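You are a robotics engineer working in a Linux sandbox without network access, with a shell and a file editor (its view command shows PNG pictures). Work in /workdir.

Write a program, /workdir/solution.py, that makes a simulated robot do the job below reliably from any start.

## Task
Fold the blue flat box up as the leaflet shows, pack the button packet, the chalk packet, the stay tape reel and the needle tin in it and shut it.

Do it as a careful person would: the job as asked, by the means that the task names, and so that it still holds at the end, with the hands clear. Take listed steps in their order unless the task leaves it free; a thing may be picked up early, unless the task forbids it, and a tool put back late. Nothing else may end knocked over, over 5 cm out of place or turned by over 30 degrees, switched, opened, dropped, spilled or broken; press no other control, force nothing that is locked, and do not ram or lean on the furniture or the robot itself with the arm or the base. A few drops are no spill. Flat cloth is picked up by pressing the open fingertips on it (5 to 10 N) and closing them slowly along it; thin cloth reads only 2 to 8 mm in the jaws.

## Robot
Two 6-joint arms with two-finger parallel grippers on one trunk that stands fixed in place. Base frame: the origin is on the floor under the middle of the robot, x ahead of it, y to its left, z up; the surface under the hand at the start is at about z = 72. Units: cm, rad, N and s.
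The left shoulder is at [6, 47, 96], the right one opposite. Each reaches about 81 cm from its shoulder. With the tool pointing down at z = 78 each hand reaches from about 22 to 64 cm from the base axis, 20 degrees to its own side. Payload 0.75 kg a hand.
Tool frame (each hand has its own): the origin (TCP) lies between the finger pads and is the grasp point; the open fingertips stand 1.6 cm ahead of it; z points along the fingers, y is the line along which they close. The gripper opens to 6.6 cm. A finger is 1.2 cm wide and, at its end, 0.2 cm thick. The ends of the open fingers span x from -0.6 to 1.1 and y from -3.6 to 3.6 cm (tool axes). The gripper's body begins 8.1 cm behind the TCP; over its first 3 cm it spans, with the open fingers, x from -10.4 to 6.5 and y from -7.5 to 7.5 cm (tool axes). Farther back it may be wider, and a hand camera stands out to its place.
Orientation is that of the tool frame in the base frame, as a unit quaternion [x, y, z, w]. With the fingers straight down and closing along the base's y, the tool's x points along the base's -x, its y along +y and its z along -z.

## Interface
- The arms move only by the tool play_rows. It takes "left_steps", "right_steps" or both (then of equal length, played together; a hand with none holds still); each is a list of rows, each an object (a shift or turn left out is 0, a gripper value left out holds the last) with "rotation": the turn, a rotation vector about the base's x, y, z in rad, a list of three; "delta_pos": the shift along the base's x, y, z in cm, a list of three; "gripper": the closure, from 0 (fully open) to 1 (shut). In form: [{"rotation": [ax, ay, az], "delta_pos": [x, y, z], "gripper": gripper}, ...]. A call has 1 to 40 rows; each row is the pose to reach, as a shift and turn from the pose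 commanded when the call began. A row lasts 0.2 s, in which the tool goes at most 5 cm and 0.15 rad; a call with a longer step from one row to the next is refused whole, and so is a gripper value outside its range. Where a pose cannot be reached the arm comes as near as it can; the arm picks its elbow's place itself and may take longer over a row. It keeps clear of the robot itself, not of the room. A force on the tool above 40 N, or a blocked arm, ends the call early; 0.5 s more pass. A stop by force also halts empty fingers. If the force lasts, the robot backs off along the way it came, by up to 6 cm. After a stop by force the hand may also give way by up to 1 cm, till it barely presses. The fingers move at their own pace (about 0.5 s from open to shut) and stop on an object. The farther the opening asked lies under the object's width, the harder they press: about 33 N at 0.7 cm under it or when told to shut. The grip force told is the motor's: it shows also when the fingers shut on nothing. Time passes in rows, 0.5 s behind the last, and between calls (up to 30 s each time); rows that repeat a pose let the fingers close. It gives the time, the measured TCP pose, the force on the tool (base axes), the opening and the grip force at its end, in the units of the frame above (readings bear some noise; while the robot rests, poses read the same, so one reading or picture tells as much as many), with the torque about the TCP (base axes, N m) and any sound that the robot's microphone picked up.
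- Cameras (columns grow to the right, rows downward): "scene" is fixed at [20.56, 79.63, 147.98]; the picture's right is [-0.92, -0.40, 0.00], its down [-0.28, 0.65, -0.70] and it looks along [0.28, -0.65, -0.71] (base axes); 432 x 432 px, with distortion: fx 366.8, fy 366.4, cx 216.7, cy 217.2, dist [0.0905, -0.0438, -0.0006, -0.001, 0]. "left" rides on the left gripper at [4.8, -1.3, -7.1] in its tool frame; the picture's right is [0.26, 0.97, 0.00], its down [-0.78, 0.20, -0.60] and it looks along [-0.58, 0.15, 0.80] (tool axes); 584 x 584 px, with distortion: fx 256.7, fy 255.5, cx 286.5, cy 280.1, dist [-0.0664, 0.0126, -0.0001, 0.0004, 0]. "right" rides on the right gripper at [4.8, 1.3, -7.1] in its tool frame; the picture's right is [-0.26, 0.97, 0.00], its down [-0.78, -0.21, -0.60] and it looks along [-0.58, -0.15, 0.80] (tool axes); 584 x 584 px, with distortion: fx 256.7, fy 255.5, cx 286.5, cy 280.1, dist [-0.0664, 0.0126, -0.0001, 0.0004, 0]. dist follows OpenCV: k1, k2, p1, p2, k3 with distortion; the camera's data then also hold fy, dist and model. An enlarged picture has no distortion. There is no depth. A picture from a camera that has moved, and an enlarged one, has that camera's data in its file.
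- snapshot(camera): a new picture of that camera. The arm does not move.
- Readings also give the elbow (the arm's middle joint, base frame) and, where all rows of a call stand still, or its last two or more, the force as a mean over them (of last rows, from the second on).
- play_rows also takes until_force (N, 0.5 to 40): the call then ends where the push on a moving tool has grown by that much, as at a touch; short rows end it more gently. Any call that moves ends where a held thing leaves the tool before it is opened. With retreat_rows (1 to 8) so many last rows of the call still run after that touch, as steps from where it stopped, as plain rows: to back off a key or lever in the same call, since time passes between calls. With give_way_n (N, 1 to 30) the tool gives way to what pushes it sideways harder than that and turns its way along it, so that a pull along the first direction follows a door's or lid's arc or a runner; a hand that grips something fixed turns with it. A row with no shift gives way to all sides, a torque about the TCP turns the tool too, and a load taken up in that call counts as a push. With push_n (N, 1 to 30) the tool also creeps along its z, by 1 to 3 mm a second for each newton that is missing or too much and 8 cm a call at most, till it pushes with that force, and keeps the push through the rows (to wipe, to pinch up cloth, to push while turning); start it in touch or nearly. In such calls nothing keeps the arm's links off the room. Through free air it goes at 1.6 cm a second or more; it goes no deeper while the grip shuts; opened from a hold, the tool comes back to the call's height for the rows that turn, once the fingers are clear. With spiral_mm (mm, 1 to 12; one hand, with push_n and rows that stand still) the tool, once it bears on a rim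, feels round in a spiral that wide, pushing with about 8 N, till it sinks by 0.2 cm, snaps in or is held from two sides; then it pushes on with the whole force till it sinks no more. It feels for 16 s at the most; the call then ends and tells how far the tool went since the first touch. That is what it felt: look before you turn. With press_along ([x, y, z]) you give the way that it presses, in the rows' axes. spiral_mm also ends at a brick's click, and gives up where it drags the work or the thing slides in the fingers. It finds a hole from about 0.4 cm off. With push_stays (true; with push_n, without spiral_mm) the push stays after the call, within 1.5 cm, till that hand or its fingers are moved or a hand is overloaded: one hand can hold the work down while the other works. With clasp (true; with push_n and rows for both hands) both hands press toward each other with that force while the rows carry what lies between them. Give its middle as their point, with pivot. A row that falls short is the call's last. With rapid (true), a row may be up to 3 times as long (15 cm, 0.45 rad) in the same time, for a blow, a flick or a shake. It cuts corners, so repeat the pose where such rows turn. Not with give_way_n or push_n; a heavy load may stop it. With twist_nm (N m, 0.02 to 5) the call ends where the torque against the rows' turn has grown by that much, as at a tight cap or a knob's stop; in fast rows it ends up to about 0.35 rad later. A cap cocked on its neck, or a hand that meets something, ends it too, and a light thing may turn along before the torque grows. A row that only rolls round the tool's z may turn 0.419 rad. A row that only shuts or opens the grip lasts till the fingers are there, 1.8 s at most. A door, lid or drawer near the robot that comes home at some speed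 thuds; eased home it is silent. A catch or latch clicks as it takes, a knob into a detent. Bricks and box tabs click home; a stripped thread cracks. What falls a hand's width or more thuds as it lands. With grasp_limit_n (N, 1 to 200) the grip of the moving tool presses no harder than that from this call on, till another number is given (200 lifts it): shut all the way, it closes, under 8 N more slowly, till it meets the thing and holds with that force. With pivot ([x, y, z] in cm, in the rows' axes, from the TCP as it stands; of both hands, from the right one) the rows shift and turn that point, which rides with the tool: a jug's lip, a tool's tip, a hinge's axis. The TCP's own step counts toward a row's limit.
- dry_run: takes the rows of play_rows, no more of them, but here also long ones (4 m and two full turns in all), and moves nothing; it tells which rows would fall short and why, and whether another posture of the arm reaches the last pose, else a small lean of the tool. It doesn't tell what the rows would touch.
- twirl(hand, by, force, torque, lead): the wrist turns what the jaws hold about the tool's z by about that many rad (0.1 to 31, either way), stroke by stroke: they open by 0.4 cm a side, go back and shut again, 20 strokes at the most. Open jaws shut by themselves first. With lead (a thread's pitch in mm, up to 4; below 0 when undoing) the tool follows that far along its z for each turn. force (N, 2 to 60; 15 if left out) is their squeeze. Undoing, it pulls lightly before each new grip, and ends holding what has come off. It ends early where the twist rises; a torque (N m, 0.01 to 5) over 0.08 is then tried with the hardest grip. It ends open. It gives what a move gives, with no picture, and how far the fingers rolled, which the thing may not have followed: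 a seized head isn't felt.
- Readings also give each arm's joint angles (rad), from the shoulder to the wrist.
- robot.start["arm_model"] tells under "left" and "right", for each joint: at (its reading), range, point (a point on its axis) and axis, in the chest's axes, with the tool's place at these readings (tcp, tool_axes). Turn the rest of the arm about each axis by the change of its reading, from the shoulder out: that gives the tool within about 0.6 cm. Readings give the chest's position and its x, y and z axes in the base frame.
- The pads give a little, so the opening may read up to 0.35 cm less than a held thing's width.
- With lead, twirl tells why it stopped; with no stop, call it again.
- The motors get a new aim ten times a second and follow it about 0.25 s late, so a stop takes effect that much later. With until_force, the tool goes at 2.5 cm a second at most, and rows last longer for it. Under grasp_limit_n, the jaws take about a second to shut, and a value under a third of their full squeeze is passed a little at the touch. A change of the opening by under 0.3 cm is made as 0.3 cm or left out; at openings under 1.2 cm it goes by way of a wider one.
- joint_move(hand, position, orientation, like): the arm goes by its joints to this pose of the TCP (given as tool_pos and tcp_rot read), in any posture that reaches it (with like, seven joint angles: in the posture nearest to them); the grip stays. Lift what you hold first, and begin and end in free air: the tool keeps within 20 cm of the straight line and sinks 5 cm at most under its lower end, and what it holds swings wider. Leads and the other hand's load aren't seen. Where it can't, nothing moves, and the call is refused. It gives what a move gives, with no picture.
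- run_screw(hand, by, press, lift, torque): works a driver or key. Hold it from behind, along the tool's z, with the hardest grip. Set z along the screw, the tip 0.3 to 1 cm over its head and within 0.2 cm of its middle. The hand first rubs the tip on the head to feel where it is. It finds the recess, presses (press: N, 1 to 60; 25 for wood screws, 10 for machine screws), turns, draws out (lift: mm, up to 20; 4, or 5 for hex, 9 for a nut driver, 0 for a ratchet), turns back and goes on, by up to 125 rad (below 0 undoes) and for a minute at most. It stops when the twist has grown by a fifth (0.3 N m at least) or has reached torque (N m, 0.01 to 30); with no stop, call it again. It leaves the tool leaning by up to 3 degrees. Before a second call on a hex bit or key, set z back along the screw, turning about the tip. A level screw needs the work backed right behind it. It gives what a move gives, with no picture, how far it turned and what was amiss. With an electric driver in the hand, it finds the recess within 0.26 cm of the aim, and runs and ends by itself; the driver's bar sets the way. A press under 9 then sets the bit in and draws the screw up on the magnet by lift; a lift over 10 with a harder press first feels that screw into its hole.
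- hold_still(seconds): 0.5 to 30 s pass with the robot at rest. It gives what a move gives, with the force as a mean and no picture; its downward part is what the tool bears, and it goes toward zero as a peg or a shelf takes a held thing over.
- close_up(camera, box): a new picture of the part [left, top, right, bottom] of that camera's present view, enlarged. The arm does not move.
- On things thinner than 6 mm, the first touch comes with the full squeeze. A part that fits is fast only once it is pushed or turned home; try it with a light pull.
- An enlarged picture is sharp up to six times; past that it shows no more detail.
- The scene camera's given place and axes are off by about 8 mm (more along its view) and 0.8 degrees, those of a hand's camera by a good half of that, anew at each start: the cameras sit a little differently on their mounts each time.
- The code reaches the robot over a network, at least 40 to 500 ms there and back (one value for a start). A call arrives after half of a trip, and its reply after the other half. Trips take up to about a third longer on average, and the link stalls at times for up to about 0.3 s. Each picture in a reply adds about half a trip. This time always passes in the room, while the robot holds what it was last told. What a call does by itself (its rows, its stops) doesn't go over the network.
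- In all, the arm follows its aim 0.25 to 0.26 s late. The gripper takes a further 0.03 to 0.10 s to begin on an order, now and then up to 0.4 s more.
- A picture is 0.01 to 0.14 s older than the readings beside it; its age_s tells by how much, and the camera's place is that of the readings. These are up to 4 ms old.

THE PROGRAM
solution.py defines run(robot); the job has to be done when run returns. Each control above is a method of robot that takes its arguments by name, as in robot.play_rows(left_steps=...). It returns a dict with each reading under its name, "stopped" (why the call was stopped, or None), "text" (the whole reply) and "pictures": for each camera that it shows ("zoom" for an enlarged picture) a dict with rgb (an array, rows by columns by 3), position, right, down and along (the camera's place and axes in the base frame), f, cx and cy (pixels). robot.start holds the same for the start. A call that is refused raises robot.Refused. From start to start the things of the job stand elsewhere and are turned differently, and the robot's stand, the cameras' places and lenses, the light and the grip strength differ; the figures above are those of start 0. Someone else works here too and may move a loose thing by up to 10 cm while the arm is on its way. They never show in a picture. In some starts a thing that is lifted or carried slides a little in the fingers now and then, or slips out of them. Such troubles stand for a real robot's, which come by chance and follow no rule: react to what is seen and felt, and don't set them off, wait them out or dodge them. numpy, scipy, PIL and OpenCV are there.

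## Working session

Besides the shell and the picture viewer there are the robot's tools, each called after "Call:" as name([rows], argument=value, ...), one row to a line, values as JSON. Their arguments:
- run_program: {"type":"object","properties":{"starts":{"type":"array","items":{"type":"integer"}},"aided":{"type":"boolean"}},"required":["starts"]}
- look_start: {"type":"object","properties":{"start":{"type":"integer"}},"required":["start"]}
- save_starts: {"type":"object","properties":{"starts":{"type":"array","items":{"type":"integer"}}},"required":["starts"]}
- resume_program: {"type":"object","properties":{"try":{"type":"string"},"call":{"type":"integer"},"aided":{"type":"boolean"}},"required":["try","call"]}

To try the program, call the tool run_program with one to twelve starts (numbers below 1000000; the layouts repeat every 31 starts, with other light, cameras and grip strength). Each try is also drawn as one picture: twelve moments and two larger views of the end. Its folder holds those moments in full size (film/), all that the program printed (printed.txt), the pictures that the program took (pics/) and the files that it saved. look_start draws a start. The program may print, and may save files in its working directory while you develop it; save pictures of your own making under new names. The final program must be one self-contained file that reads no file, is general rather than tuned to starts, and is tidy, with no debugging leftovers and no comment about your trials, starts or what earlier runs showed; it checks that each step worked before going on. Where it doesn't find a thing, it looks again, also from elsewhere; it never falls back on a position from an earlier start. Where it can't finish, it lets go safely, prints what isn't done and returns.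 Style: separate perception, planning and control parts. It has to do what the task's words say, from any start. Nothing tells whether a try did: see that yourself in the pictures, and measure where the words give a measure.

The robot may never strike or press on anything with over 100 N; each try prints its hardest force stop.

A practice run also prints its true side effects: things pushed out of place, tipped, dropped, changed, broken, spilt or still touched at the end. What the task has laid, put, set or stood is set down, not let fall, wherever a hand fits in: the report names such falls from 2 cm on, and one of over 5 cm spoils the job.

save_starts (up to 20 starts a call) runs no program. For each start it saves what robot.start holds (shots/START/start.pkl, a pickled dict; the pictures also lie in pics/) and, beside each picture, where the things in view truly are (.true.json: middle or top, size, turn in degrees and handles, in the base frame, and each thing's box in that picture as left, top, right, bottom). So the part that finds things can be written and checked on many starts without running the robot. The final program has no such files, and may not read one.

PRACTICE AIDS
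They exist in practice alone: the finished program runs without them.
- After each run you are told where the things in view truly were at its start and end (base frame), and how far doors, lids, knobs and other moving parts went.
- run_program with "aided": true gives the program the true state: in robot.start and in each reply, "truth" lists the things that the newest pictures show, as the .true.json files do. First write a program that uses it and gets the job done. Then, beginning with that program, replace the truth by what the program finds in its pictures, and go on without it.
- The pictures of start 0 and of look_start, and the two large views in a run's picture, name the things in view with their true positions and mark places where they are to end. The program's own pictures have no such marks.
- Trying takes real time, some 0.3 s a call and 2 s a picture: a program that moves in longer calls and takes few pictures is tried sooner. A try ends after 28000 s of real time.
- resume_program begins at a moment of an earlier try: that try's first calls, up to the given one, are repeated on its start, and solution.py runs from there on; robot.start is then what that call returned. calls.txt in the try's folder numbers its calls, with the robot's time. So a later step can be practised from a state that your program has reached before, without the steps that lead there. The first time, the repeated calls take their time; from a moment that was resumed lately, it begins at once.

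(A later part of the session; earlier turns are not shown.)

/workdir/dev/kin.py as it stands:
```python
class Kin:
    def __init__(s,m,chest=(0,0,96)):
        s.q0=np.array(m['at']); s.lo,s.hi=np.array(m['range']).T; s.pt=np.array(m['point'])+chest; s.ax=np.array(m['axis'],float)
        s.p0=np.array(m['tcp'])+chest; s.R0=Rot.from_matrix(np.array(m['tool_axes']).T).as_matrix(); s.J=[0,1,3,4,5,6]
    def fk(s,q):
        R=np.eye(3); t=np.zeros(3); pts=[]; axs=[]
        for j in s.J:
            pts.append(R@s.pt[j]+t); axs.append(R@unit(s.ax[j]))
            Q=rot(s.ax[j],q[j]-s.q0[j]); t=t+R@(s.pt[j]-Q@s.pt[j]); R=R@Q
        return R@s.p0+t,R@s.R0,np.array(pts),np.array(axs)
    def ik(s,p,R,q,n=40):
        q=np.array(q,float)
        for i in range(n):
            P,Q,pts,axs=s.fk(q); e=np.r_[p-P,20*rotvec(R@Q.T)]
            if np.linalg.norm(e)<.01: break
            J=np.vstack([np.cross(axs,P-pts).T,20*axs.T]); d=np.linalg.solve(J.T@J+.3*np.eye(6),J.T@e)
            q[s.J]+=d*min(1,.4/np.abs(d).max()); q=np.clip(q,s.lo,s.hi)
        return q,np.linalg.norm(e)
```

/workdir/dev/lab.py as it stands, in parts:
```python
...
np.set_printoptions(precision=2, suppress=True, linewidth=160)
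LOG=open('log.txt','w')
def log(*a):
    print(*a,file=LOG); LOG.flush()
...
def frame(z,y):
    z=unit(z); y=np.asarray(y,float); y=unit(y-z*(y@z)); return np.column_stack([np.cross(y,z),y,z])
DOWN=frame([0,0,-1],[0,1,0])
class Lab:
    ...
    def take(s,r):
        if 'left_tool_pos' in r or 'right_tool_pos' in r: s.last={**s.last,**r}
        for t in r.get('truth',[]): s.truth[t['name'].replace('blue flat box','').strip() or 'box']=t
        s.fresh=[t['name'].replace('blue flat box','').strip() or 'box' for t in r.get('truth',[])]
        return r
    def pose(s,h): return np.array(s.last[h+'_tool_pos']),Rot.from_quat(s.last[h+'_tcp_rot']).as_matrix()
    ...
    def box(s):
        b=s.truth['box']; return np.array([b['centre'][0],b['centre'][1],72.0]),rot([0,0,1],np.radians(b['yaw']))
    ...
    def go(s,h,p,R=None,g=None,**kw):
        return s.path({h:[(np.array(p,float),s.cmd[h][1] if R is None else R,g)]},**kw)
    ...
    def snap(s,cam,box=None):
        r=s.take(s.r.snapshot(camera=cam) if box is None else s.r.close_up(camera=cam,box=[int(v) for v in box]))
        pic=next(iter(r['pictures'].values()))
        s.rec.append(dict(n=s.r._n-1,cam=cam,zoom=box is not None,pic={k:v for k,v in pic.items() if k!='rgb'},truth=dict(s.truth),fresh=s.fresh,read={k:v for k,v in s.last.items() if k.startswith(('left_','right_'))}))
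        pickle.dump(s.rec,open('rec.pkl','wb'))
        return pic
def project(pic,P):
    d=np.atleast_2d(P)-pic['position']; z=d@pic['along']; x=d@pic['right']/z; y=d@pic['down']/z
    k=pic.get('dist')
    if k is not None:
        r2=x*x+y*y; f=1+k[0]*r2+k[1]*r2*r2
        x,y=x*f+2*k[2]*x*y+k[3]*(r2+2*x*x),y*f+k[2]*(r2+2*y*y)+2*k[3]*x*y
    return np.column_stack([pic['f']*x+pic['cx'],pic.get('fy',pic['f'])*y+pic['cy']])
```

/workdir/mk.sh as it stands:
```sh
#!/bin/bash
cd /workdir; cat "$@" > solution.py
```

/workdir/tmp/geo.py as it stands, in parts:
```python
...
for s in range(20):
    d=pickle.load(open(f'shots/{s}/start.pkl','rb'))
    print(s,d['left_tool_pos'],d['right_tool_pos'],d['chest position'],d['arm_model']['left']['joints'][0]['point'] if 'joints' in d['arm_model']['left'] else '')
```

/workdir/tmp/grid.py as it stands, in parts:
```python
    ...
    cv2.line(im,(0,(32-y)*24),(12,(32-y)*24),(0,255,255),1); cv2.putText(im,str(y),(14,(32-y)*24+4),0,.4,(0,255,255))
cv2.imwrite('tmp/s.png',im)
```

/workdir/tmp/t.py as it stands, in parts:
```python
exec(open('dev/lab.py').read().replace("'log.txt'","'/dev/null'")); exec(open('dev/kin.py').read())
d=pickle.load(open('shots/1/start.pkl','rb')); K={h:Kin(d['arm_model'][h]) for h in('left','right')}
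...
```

Call:
resume_program(try="010_start1", call=66, aided=true)

```text
start 1: the program ran to its end; ended at 195 s after 23 calls; force stops 1, the hardest at 42 N; side effects: trim box is still touched; picture: runs/011_start1/film.png
truly, at the start (base frame, cm): blue flat box middle [29.0, 11.5, 72.1], turned -90.0 degrees; button packet middle [34.9, -15.9, 73.6], turned -68.0 degrees; blue flat box inside top [29.2, 11.5, 72.3], turned -90.0 degrees; chalk packet middle [46.1, -20.7, 73.6], turned -68.0 degrees; stay tape reel middle [38.1, -23.9, 73.6], turned -68.0 degrees; needle tin middle [42.9, -12.7, 73.6], turned -68.0 degrees; blue flat box back wall middle [38.8, 11.6, 72.1], turned to -0.0 degrees (shut 90.0, open 0.0); blue flat box right back ear middle [38.7, 0.1, 72.1], turned to 0.0 degrees (shut 90.0, open 0.0); blue flat box right side middle [29.0, 0.0, 72.1], turned to 0.0 degrees (shut 90.0, open 0.0); blue flat box lid middle [48.0, 11.6, 72.1], turned to -0.0 degrees (shut 90.0, open 0.0); blue flat box left back ear middle [38.7, 23.1, 72.1], turned to 0.0 degrees (shut 90.0, open 0.0); blue flat box left side middle [28.9, 23.1, 72.1], turned to 0.0 degrees (shut 90.0, open 0.0); blue flat box front wall middle [19.2, 11.5, 72.1], turned to -0.0 degrees (shut 90.0, open 0.0); blue flat box right lid wing middle [48.3, 1.1, 72.1], turned to 0.0 degrees (shut 90.0, open 0.0); blue flat box right front ear middle [19.0, 0.0, 72.1], turned to -0.0 degrees (shut 90.0, open 0.0); blue flat box wall top middle [16.5, 11.5, 72.1], turned to -0.0 degrees (shut 90.0, open 0.0)
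truly, at the end (base frame, cm): blue flat box middle [32.2, 9.6, 72.2], turned -80.0 degrees; button packet middle [34.9, -15.9, 73.6], turned -68.0 degrees; blue flat box inside top [32.4, 9.6, 72.3], turned -80.0 degrees; chalk packet middle [46.1, -20.7, 73.6], turned -68.0 degrees; stay tape reel middle [38.1, -23.9, 73.6], turned -68.0 degrees; needle tin middle [42.9, -12.7, 73.6], turned -68.0 degrees; blue flat box left side middle [30.6, 18.6, 74.5], turned to 89.5 degrees (shut 90.0, open 0.0); blue flat box back wall middle [41.8, 11.2, 72.1], turned to -0.0 degrees (shut 90.0, open 0.0); blue flat box left front ear middle [21.1, 18.8, 74.5], turned to -38.7 degrees (shut 90.0, open 0.0); blue flat box left back ear middle [39.4, 21.8, 74.5], turned to -38.8 degrees (shut 90.0, open 0.0); blue flat box front wall middle [22.6, 7.9, 72.2], turned to 0.4 degrees (shut 90.0, open 0.0); blue flat box right side middle [34.1, -1.8, 72.2], turned to 1.1 degrees (shut 90.0, open 0.0); blue flat box wall top middle [19.9, 7.5, 72.2], turned to 0.0 degrees (shut 90.0, open 0.0); blue flat box right back ear middle [43.7, -0.1, 72.2], turned to 0.1 degrees (shut 90.0, open 0.0); blue flat box inner wall middle [17.3, 7.0, 72.2], turned to -0.0 degrees (shut 90.0, open 0.0); blue flat box lid middle [50.9, 12.8, 72.1], turned to 0.0 degrees (shut 90.0, open 0.0)
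truly, parts that move: blue flat box back wall turns from 90 (shut) to 0 (open) degrees: -0 at the start, -0 to 0.1 on the way, -0 at the end; blue flat box right back ear turns from 90 (shut) to 0 (open) degrees: 0 at the start, 0 to 0.2 on the way, 0.1 at the end; blue flat box right side turns from 90 (shut) to 0 (open) degrees: 0 at the start, 0 to 1.3 on the way, 1.1 at the end; blue flat box lid turns from 90 (shut) to 0 (open) degrees: -0 at the start, -0.1 to -0 on the way, 0 at the end; blue flat box left back ear turns from 90 (shut) to 0 (open) degrees: 0 at the start, -76 to 0 on the way, -38.8 at the end; blue flat box left side turns from 90 (shut) to 0 (open) degrees: 0 at the start, 0 to 159.3 on the way, 89.5 at the end; blue flat box front wall turns from 90 (shut) to 0 (open) degrees: -0 at the start, -0 to 0.5 on the way, 0.4 at the end; blue flat box right lid wing turns from 90 (shut) to 0 (open) degrees: 0 at the start, 0 to 0 on the way, 0 at the end
```

```bash
cd /workdir; tail -2 runs/010_start1/calls.txt; ./sheet.py -s 400 -c 4 -g 0.8
```

```text
65 82.9 s close_up
66 103.7 s hold_still
#1 free l at [-14.26  -0.09   3.15] lag [ 0.   -0.01  0.12] F [ 0.  3. -4.] w 6.59 | box [31.3, 10.3, 72.1] y-81.0 t0 left side=45 right side=1
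#7  r at [-0.07  0.72  1.61] lag [ 1.56 -1.24  0.04] F [ 1. -2. 20.] w 6.59 | box [31.6, 11.0, 72.1] y-81.0 t0 left side=45 right side=1
#8 a90 l at [-9.91 -0.14  3.58] lag [0.7  0.11 0.58] F [-4. -2. -2.] w 6.59 | box [31.6, 11.0, 72.1] y-81.0 t0 left side=75 right side=1
#9 a120 l at [-7.75  0.16  3.5 ] lag [ 0.58 -0.17  0.12] F [-6. -2.  4.] w 6.59 | box [31.6, 11.0, 72.1] y-81.0 t0 left side=112 right side=1
#10 a25 l at [-12.59   0.13   2.1 ] lag [-0.18 -0.09 -0.26] F [1. 1. 2.] w 6.59 | box [31.6, 11.0, 72.1] y-81.0 t0 left side=57 right side=1
#11 a135 l at [-6.81  0.15  2.89] lag [ 0.47 -0.18  0.09] F [-5. -1.  6.] w 6.59 | box [31.6, 11.0, 72.1] y-81.0 t0 left side=133 right side=1
#12 a25 l at [-12.51   0.06   2.05] lag [-0.26 -0.04 -0.21] F [1. 0. 2.] w 6.59 | box [31.6, 11.0, 72.1] y-81.0 t0 left side=68 right side=1
#13 a150 l at [-6.47  0.18  2.43] lag [ 0.8  -0.2  -0.28] F [-14.  -4.  19.] w 6.47 | box [31.6, 11.0, 72.1] y-81.0 t0 left side=143 left front ear=-17 left back ear=-17 right side=1
#14 a35 l at [-12.24   0.17   2.63] lag [-0.18 -0.15 -0.18] F [2. 0. 2.] w 6.59 | box [31.6, 11.0, 72.1] y-81.0 t0 left side=76 left front ear=-8 left back ear=-8 right side=1
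#15 a165 l at [-6.05  0.28  2.04] lag [ 0.52 -0.35 -0.86] F [-17.  -7.  26.] w 6.44 | box [31.7, 10.7, 72.1] y-81.0 t0 left side=153 left front ear=-48 left back ear=-48 right side=1
   ! ['stopped in row 4 (left hand): the force on the tool passed its limit at 42 N (the readings are from after the ']
#16 a180 l at [-5.87  0.18  1.78] lag [0. 0. 0.] F [-4. -1.  6.] w 6.51 | box [31.9, 10.5, 72.1] y-81.0 t0 left side=159 left front ear=-76 left back ear=-76 right side=1
#18 a40 l at [-12.88  -0.2    2.85] lag [-0.2  -0.07 -0.13] F [2. 0. 1.] w 6.59 | box [32.0, 10.2, 72.1] y-81.0 t0 left side=90 left front ear=-39 left back ear=-39 right side=1
#19  l at [-13.01  -0.34   2.71] lag [-0.07  0.05  0.01] F [ 0. -0.  1.] w 6.59 | box [32.0, 10.2, 72.2] y-81.0 t0 left side=90 left front ear=-39 left back ear=-39 right side=1
#20 a120 l at [-8.96 -0.37  3.6 ] lag [ 0.4  -0.03  0.02] F [-3. -1.  3.] w 6.59 | box [32.2, 9.7, 72.2] y-81.0 t0 left side=91 left front ear=-39 left back ear=-39 right side=1
#21  l at [-8.91 -0.16  3.57] lag [ 0.25 -0.08  0.05] F [-1. -1.  1.] w 6.59 | box [32.2, 9.6, 72.2] y-80.0 t0 left side=91 left front ear=-39 left back ear=-39 right side=1
#22 a40 l at [-13.56  -0.1    2.95] lag [-0.15 -0.04 -0.23] F [1. 1. 2.] w 6.59 | box [32.2, 9.6, 72.2] y-80.0 t0 left side=90 left front ear=-39 left back ear=-39 right side=1

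/workdir/runs/011_start1 2
```

```bash
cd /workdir
cat > tmp/maps.py <<'EOF'
exec(open('dev/lab.py').read().replace("'log.txt'","'/dev/null'"))
k=3.0; xs=np.arange(95,0,-1/k); ys=np.arange(75,-55,-1/k)
Y,X=np.meshgrid(ys,xs); P=np.column_stack([X.ravel(),Y.ravel(),np.full(X.size,72.)])
tiles=[]
for s in range(20):
    d=pickle.load(open(f'shots/{s}/start.pkl','rb')); out=np.zeros((*X.shape,3),'u1')
    for cam in('right','left','scene'):
        pic=d['pictures'][cam]; uv=project(pic,P).astype('f4'); z=(P-pic['position'])@pic['along']; uv[z<0.45*np.linalg.norm(P-pic['position'],axis=1)]=-9
        uv=uv.reshape(*X.shape,2); im=cv2.remap(pic['rgb'],uv[...,0],uv[...,1],cv2.INTER_LINEAR)
        f=im.astype(int); good=(f.max(2)>70)&((f.max(2)-f.min(2)>22)|(f.max(2)>130))|(out.max(2)==0)
        if cam!='scene':
            tab=(f[...,1]>f[...,0]+15); good&=True
        out[good]=im[good]
    px=lambda x,y:(int((75-y)*k),int((95-x)*k))
    for sy in(47,-47): cv2.circle(out,px(6,sy),int(60*k),(255,255,0),1)
    cv2.line(out,px(17,75),px(17,-55),(255,0,0),1); cv2.line(out,px(0,0),px(95,0),(255,255,255),1)
    for x in(40,60): cv2.line(out,px(x,75),px(x,-55),(200,200,200),1)
    cv2.putText(out,str(s),(4,20),0,.7,(255,255,0),2); tiles.append(out)
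cv2.imwrite('tmp/s.png',np.vstack([np.hstack(tiles[i:i+4]) for i in range(0,20,4)])[...,::-1])
EOF
python3 tmp/maps.py
```

```text
(no output)
```

View /workdir/tmp/s.png

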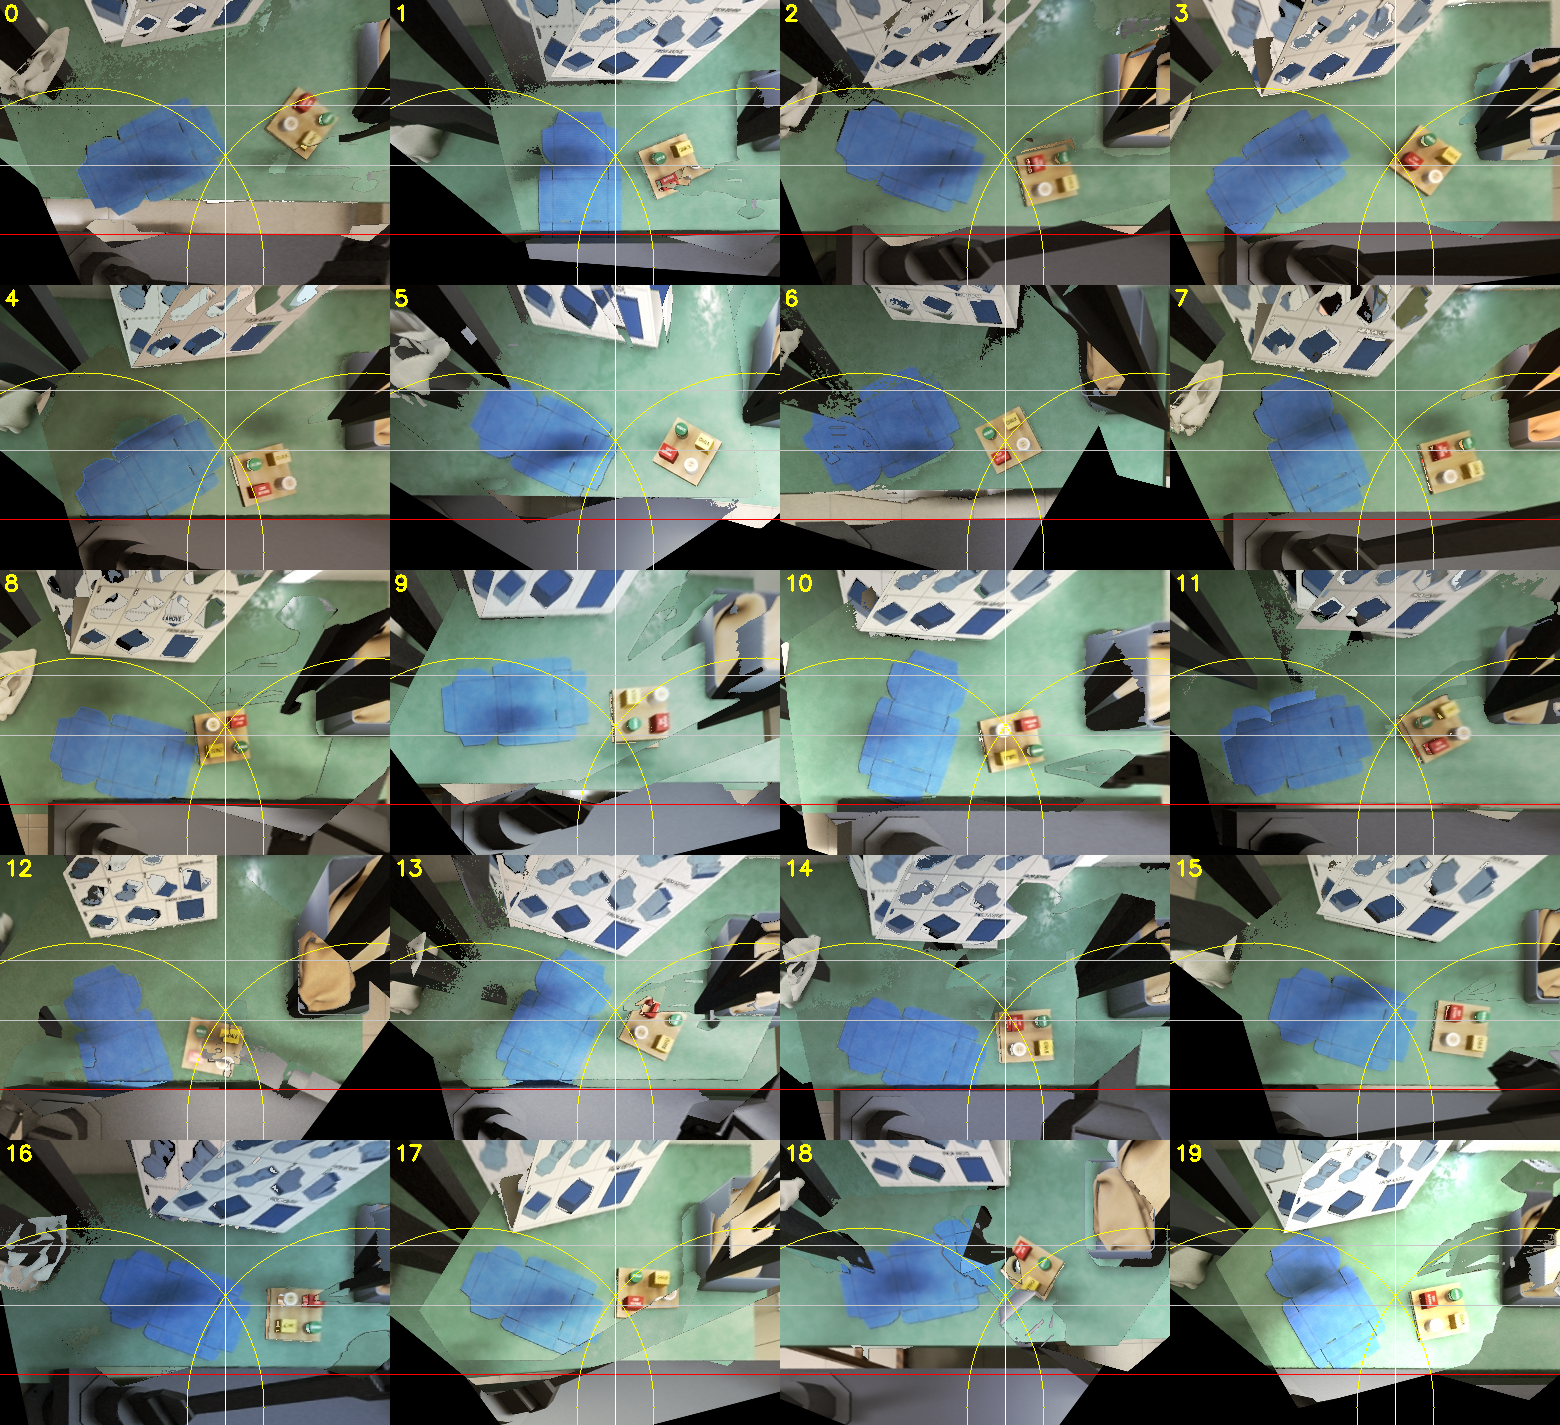

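```bash
cd /workdir
cat > dev/e6.py <<'EOF'
def run(robot):
    L=Lab(robot); c,Rb=L.box()
    K=Kin(robot.start['arm_model']['left']); rng=np.random.default_rng(int(abs(c[0]*10)))
    pickle.dump(robot.start['arm_model'],open('model.pkl','wb'))
    L.go('right',[28,-40,100],DOWN,step=4)
    q=K.q0; n=0
    cam=np.array([4.8,-1.3,-7.1]); al=np.array([-.58,.15,.8])
    while n<30:
        az=rng.uniform(0,6.28); t=np.radians(rng.uniform(0,55)); z=np.array([np.sin(t)*np.cos(az),np.sin(t)*np.sin(az),-np.cos(t)])
        R=frame(z,rng.normal(size=3)); a=R@al
        if a[2]>-.55: continue
        aim=c+Rb@[rng.uniform(-6,6),rng.uniform(-4,14),0]
        p=aim-a*rng.uniform(20,30)-R@cam
        if p[2]<80 or (p-18*z)[0]<30 or (p-10*z)[0]>58 or p[0]>58: continue
        q2,e=K.ik(p,R,q)
        if e>.1 or np.abs(q2-q).max()>1.6 or q2[3]<.5: continue
        try: L.take(robot.joint_move(hand='left',position=[float(v) for v in p],orientation=[float(v) for v in Rot.from_matrix(R).as_quat()],like=[float(v) for v in q2]))
        except robot.Refused as e: log('refused',str(e)[:200]); continue
        q=np.array(L.last['left_joint angles']); log(n,L.last['clock'],q2,q-q2,L.pose('left')[0]-p)
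        L.snap('left'); n+=1
EOF
./mk.sh dev/lab.py dev/kin.py dev/e6.py
```

```text
(no output)
```

Call:
run_program(starts=[2,9,17], aided=true)

```text
start 2: the program ran to its end; ended at 57 s after 61 calls; force stops 0; side effects: none; picture: runs/012_start2/film.png
truly, at the start (base frame, cm): blue flat box middle [41.7, 26.8, 72.1], turned -20.0 degrees; button packet middle [40.3, -6.9, 73.6], turned -166.0 degrees; blue flat box inside top [41.8, 27.0, 72.3], turned -20.0 degrees; chalk packet middle [33.9, -17.3, 73.6], turned -166.0 degrees; stay tape reel middle [31.9, -8.9, 73.6], turned -166.0 degrees; needle tin middle [42.3, -15.3, 73.6], turned -166.0 degrees; blue flat box inner wall middle [36.6, 12.6, 72.1], turned to 0.0 degrees (shut 90.0, open 0.0); blue flat box wall top middle [37.5, 15.1, 72.1], turned to -0.0 degrees (shut 90.0, open 0.0); blue flat box front wall middle [38.4, 17.6, 72.1], turned to -0.0 degrees (shut 90.0, open 0.0); trimmings board middle [37.1, -12.1, 72.4], turned -166.0 degrees; blue flat box left front ear middle [27.5, 21.3, 72.1], turned to -0.0 degrees (shut 90.0, open 0.0); blue flat box right front ear middle [49.2, 13.5, 72.1], turned to -0.0 degrees (shut 90.0, open 0.0); blue flat box left side middle [30.9, 30.7, 72.1], turned to 0.0 degrees (shut 90.0, open 0.0); blue flat box right side middle [52.6, 22.9, 72.1], turned to 0.0 degrees (shut 90.0, open 0.0); blue flat box back wall middle [45.1, 36.0, 72.1], turned to -0.0 degrees (shut 90.0, open 0.0); blue flat box left back ear middle [34.2, 39.8, 72.1], turned to 0.0 degrees (shut 90.0, open 0.0)
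truly, at the end (base frame, cm): blue flat box middle [41.7, 26.8, 72.1], turned -20.0 degrees; button packet middle [40.3, -6.9, 73.6], turned -166.0 degrees; blue flat box inside top [41.8, 27.0, 72.3], turned -20.0 degrees; chalk packet middle [33.9, -17.3, 73.6], turned -166.0 degrees; stay tape reel middle [31.9, -8.9, 73.6], turned -166.0 degrees; needle tin middle [42.3, -15.3, 73.6], turned -166.0 degrees; blue flat box left side middle [30.9, 30.7, 72.1], turned to 0.0 degrees (shut 90.0, open 0.0); blue flat box left back ear middle [34.2, 39.8, 72.1], turned to 0.0 degrees (shut 90.0, open 0.0); blue flat box left front ear middle [27.5, 21.3, 72.1], turned to -0.0 degrees (shut 90.0, open 0.0); blue flat box back wall middle [45.1, 36.0, 72.1], turned to -0.0 degrees (shut 90.0, open 0.0); blue flat box front wall middle [38.4, 17.6, 72.1], turned to -0.0 degrees (shut 90.0, open 0.0); blue flat box wall top middle [37.5, 15.1, 72.1], turned to -0.0 degrees (shut 90.0, open 0.0); blue flat box inner wall middle [36.6, 12.6, 72.1], turned to 0.0 degrees (shut 90.0, open 0.0); blue flat box left lid wing middle [38.4, 48.5, 72.1], turned to 0.0 degrees (shut 90.0, open 0.0); blue flat box lid middle [48.2, 44.7, 72.1], turned to 0.0 degrees (shut 90.0, open 0.0); blue flat box right side middle [52.6, 22.9, 72.1], turned to 0.0 degrees (shut 90.0, open 0.0)
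truly, parts that move: blue flat box inner wall turns from 90 (shut) to 0 (open) degrees: 0 at the start, 0 to 0 on the way, 0 at the end; blue flat box wall top turns from 90 (shut) to 0 (open) degrees: -0 at the start, -0 to -0 on the way, -0 at the end; blue flat box front wall turns from 90 (shut) to 0 (open) degrees: -0 at the start, -0 to -0 on the way, -0 at the end; blue flat box left front ear turns from 90 (shut) to 0 (open) degrees: -0 at the start, -0 to -0 on the way, -0 at the end; blue flat box right front ear turns from 90 (shut) to 0 (open) degrees: -0 at the start, -0 to -0 on the way, -0 at the end; blue flat box left side turns from 90 (shut) to 0 (open) degrees: 0 at the start, 0 to 0 on the way, 0 at the end; blue flat box right side turns from 90 (shut) to 0 (open) degrees: 0 at the start, 0 to 0 on the way, 0 at the end; blue flat box back wall turns from 90 (shut) to 0 (open) degrees: -0 at the start, -0 to -0 on the way, -0 at the end

start 9: the program ran to its end; ended at 60 s after 61 calls; force stops 0; side effects: none; picture: runs/012_start9/film.png
truly, at the start (base frame, cm): blue flat box middle [50.0, 28.4, 72.1], turned 4.0 degrees; button packet middle [41.4, -10.0, 73.6], turned 4.0 degrees; blue flat box inside top [50.0, 28.5, 72.3], turned 4.0 degrees; chalk packet middle [49.4, -0.9, 73.6], turned 4.0 degrees; stay tape reel middle [50.0, -9.5, 73.6], turned 4.0 degrees; needle tin middle [40.8, -1.4, 73.6], turned 4.0 degrees; blue flat box left side middle [38.6, 27.5, 72.1], turned to 0.0 degrees (shut 90.0, open 0.0); blue flat box left front ear middle [39.3, 17.5, 72.1], turned to -0.0 degrees (shut 90.0, open 0.0); blue flat box left back ear middle [37.8, 37.2, 72.1], turned to 0.0 degrees (shut 90.0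, open 0.0); blue flat box front wall middle [50.8, 18.6, 72.1], turned to -0.0 degrees (shut 90.0, open 0.0); blue flat box back wall middle [49.3, 38.1, 72.1], turned to -0.0 degrees (shut 90.0, open 0.0); blue flat box wall top middle [51.0, 15.9, 72.1], turned to -0.0 degrees (shut 90.0, open 0.0); blue flat box inner wall middle [51.2, 13.3, 72.1], turned to 0.0 degrees (shut 90.0, open 0.0); blue flat box left lid wing middle [38.1, 46.8, 72.1], turned to 0.0 degrees (shut 90.0, open 0.0); trimmings board middle [45.4, -5.5, 72.4], turned 4.0 degrees; blue flat box lid middle [48.6, 47.3, 72.1], turned to 0.0 degrees (shut 90.0, open 0.0)
truly, at the end (base frame, cm): blue flat box middle [50.0, 28.4, 72.1], turned 4.0 degrees; button packet middle [41.4, -10.0, 73.6], turned 4.0 degrees; blue flat box inside top [50.0, 28.5, 72.3], turned 4.0 degrees; chalk packet middle [49.4, -0.9, 73.6], turned 4.0 degrees; stay tape reel middle [50.0, -9.5, 73.6], turned 4.0 degrees; needle tin middle [40.8, -1.4, 73.6], turned 4.0 degrees; blue flat box left side middle [38.6, 27.5, 72.1], turned to 0.0 degrees (shut 90.0, open 0.0); blue flat box left front ear middle [39.3, 17.5, 72.1], turned to -0.0 degrees (shut 90.0, open 0.0); blue flat box front wall middle [50.8, 18.6, 72.1], turned to -0.0 degrees (shut 90.0, open 0.0); blue flat box left back ear middle [37.8, 37.2, 72.1], turned to 0.0 degrees (shut 90.0, open 0.0); blue flat box wall top middle [51.0, 15.9, 72.1], turned to -0.0 degrees (shut 90.0, open 0.0); blue flat box back wall middle [49.3, 38.1, 72.1], turned to -0.0 degrees (shut 90.0, open 0.0); blue flat box inner wall middle [51.2, 13.3, 72.1], turned to 0.0 degrees (shut 90.0, open 0.0); blue flat box right side middle [61.5, 29.3, 72.1], turned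 to 0.0 degrees (shut 90.0, open 0.0); blue flat box right front ear middle [62.3, 19.3, 72.1], turned to -0.0 degrees (shut 90.0, open 0.0); blue flat box left lid wing middle [38.1, 46.8, 72.1], turned to 0.0 degrees (shut 90.0, open 0.0)
truly, parts that move: blue flat box left side turns from 90 (shut) to 0 (open) degrees: 0 at the start, 0 to 0 on the way, 0 at the end; blue flat box left front ear turns from 90 (shut) to 0 (open) degrees: -0 at the start, -0 to -0 on the way, -0 at the end; blue flat box left back ear turns from 90 (shut) to 0 (open) degrees: 0 at the start, 0 to 0 on the way, 0 at the end; blue flat box front wall turns from 90 (shut) to 0 (open) degrees: -0 at the start, -0 to -0 on the way, -0 at the end; blue flat box back wall turns from 90 (shut) to 0 (open) degrees: -0 at the start, -0 to -0 on the way, -0 at the end; blue flat box wall top turns from 90 (shut) to 0 (open) degrees: -0 at the start, -0 to -0 on the way, -0 at the end; blue flat box inner wall turns from 90 (shut) to 0 (open) degrees: 0 at the start, 0 to 0 on the way, 0 at the end; blue flat box left lid wing turns from 90 (shut) to 0 (open) degrees: 0 at the start, 0 to 0 on the way, 0 at the end

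start 17: the program ran to its end; ended at 59 s after 61 calls; force stops 0; side effects: none; picture: runs/012_start17/film.png
truly, at the start (base frame, cm): blue flat box middle [41.4, 20.6, 72.1], turned -23.0 degrees; button packet middle [41.0, -6.8, 73.6], turned -93.0 degrees; blue flat box inside top [41.5, 20.8, 72.3], turned -23.0 degrees; chalk packet middle [49.1, -15.9, 73.6], turned -93.0 degrees; stay tape reel middle [40.5, -15.4, 73.6], turned -93.0 degrees; needle tin middle [49.6, -7.3, 73.6], turned -93.0 degrees; trimmings board middle [45.1, -11.4, 72.4], turned -93.0 degrees; blue flat box inner wall middle [35.5, 6.7, 72.1], turned to 0.0 degrees (shut 90.0, open 0.0); blue flat box front wall middle [37.6, 11.6, 72.1], turned to -0.0 degrees (shut 90.0, open 0.0); blue flat box wall top middle [36.5, 9.2, 72.1], turned to -0.0 degrees (shut 90.0, open 0.0); blue flat box left front ear middle [26.9, 16.0, 72.1], turned to -0.0 degrees (shut 90.0, open 0.0); blue flat box right front ear middle [48.1, 6.9, 72.1], turned to -0.0 degrees (shut 90.0, open 0.0); blue flat box left side middle [30.9, 25.2, 72.1], turned to 0.0 degrees (shut 90.0, open 0.0); work basket middle [59.5, -38.0, 76.5], turned 0.0 degrees; beige shorts middle [61.6, -37.3, 75.7], its own corners (two of the hem, then the upper outer ends) [[62.6, -32.8, 72.5], [49.6, -33.7, 72.5], [49.8, -44.1, 73.0], [64.6, -46.7, 72.6]], the middle of its top edge [54.0, -39.4, 72.5], 18% lying open; blue flat box right side middle [52.0, 16.1, 72.1], turned to 0.0 degrees (shut 90.0, open 0.0)
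truly, at the end (base frame, cm): blue flat box middle [41.4, 20.6, 72.1], turned -23.0 degrees; button packet middle [41.0, -6.8, 73.6], turned -93.0 degrees; blue flat box inside top [41.5, 20.8, 72.3], turned -23.0 degrees; chalk packet middle [49.1, -15.9, 73.6], turned -93.0 degrees; stay tape reel middle [40.5, -15.4, 73.6], turned -93.0 degrees; needle tin middle [49.6, -7.3, 73.6], turned -93.0 degrees; blue flat box left back ear middle [34.7, 34.1, 72.1], turned to 0.0 degrees (shut 90.0, open 0.0); blue flat box left side middle [30.9, 25.2, 72.1], turned to 0.0 degrees (shut 90.0, open 0.0); blue flat box back wall middle [45.3, 29.6, 72.1], turned to -0.0 degrees (shut 90.0, open 0.0); blue flat box left lid wing middle [39.4, 42.5, 72.1], turned to 0.0 degrees (shut 90.0, open 0.0); blue flat box lid middle [48.9, 38.1, 72.1], turned to 0.0 degrees (shut 90.0, open 0.0); blue flat box left front ear middle [26.9, 16.0, 72.1], turned to -0.0 degrees (shut 90.0, open 0.0); blue flat box front wall middle [37.6, 11.6, 72.1], turned to -0.0 degrees (shut 90.0, open 0.0); blue flat box right back ear middle [55.8, 25.0, 72.1], turned to 0.0 degrees (shut 90.0, open 0.0); blue flat box right side middle [52.0, 16.1, 72.1], turned to 0.0 degrees (shut 90.0, open 0.0); blue flat box wall top middle [36.5, 9.2, 72.1], turned to -0.0 degrees (shut 90.0, open 0.0)
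truly, parts that move: blue flat box inner wall turns from 90 (shut) to 0 (open) degrees: 0 at the start, 0 to 0 on the way, 0 at the end; blue flat box front wall turns from 90 (shut) to 0 (open) degrees: -0 at the start, -0 to -0 on the way, -0 at the end; blue flat box wall top turns from 90 (shut) to 0 (open) degrees: -0 at the start, -0 to -0 on the way, -0 at the end; blue flat box left front ear turns from 90 (shut) to 0 (open) degrees: -0 at the start, -0 to -0 on the way, -0 at the end; blue flat box right front ear turns from 90 (shut) to 0 (open) degrees: -0 at the start, -0 to -0 on the way, -0 at the end; blue flat box left side turns from 90 (shut) to 0 (open) degrees: 0 at the start, 0 to 0 on the way, 0 at the end; blue flat box right side turns from 90 (shut) to 0 (open) degrees: 0 at the start, 0 to 0 on the way, 0 at the end; blue flat box back wall turns from 90 (shut) to 0 (open) degrees: -0 at the start, -0 to -0 on the way, -0 at the end
```

```bash
cd /workdir; ls runs; head -8 runs/*_start9/log.txt; grep -h refused runs/01[2-4]*/log.txt | head -5; ./sheet.py -q -r start9 -s 240 -c 6
```

```text
002_start0
003_start0
004_start0
005_start12
006_start1
007_start1
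008_start1
009_start1
010_start1
011_start1
012_start17
012_start2
012_start9
0 3.7 [0.36 0.46 0.   1.54 0.16 1.46 0.39] [ 0.    0.    0.    0.02 -0.01 -0.01  0.  ] [-0.52  0.19 -0.68]
1 5.2 [0.29 0.38 0.   1.91 0.17 1.   0.58] [ 0.01  0.03  0.   -0.    0.    0.01 -0.01] [-0.44 -0.1  -0.97]
2 7.4 [ 0.29  0.22  0.    2.3   0.63  0.45 -0.95] [ 0.01  0.02  0.   -0.   -0.01  0.01  0.02] [-0.42 -0.08 -0.76]
3 9.8 [ 0.62  0.75  0.    1.22 -0.41  1.62 -0.26] [-0.01  0.    0.    0.02  0.01 -0.01 -0.01] [-0.44  0.41 -0.76]
4 11.8 [ 0.7   0.28  0.    2.14 -0.39  0.86  0.87] [-0.01  0.03  0.   -0.    0.    0.   -0.01] [-0.11  0.4  -0.74]
5 13.8 [ 0.07  0.38  0.    1.82  0.08  1.14 -0.4 ] [ 0.01  0.    0.    0.02 -0.01 -0.    0.01] [-0.6  -0.06 -0.55]
6 15.9 [ 0.13  0.71  0.    1.35  0.2   1.14 -1.81] [-0.01  0.01  0.    0.02 -0.   -0.    0.01] [-0.7   0.49 -0.87]
7 17.9 [ 0.21  0.2   0.    2.19 -0.02  0.53 -0.63] [-0.01  0.03  0.   -0.    0.01  0.01 -0.02] [-0.3   0.29 -0.91]
/workdir/runs/012_start9 30
```

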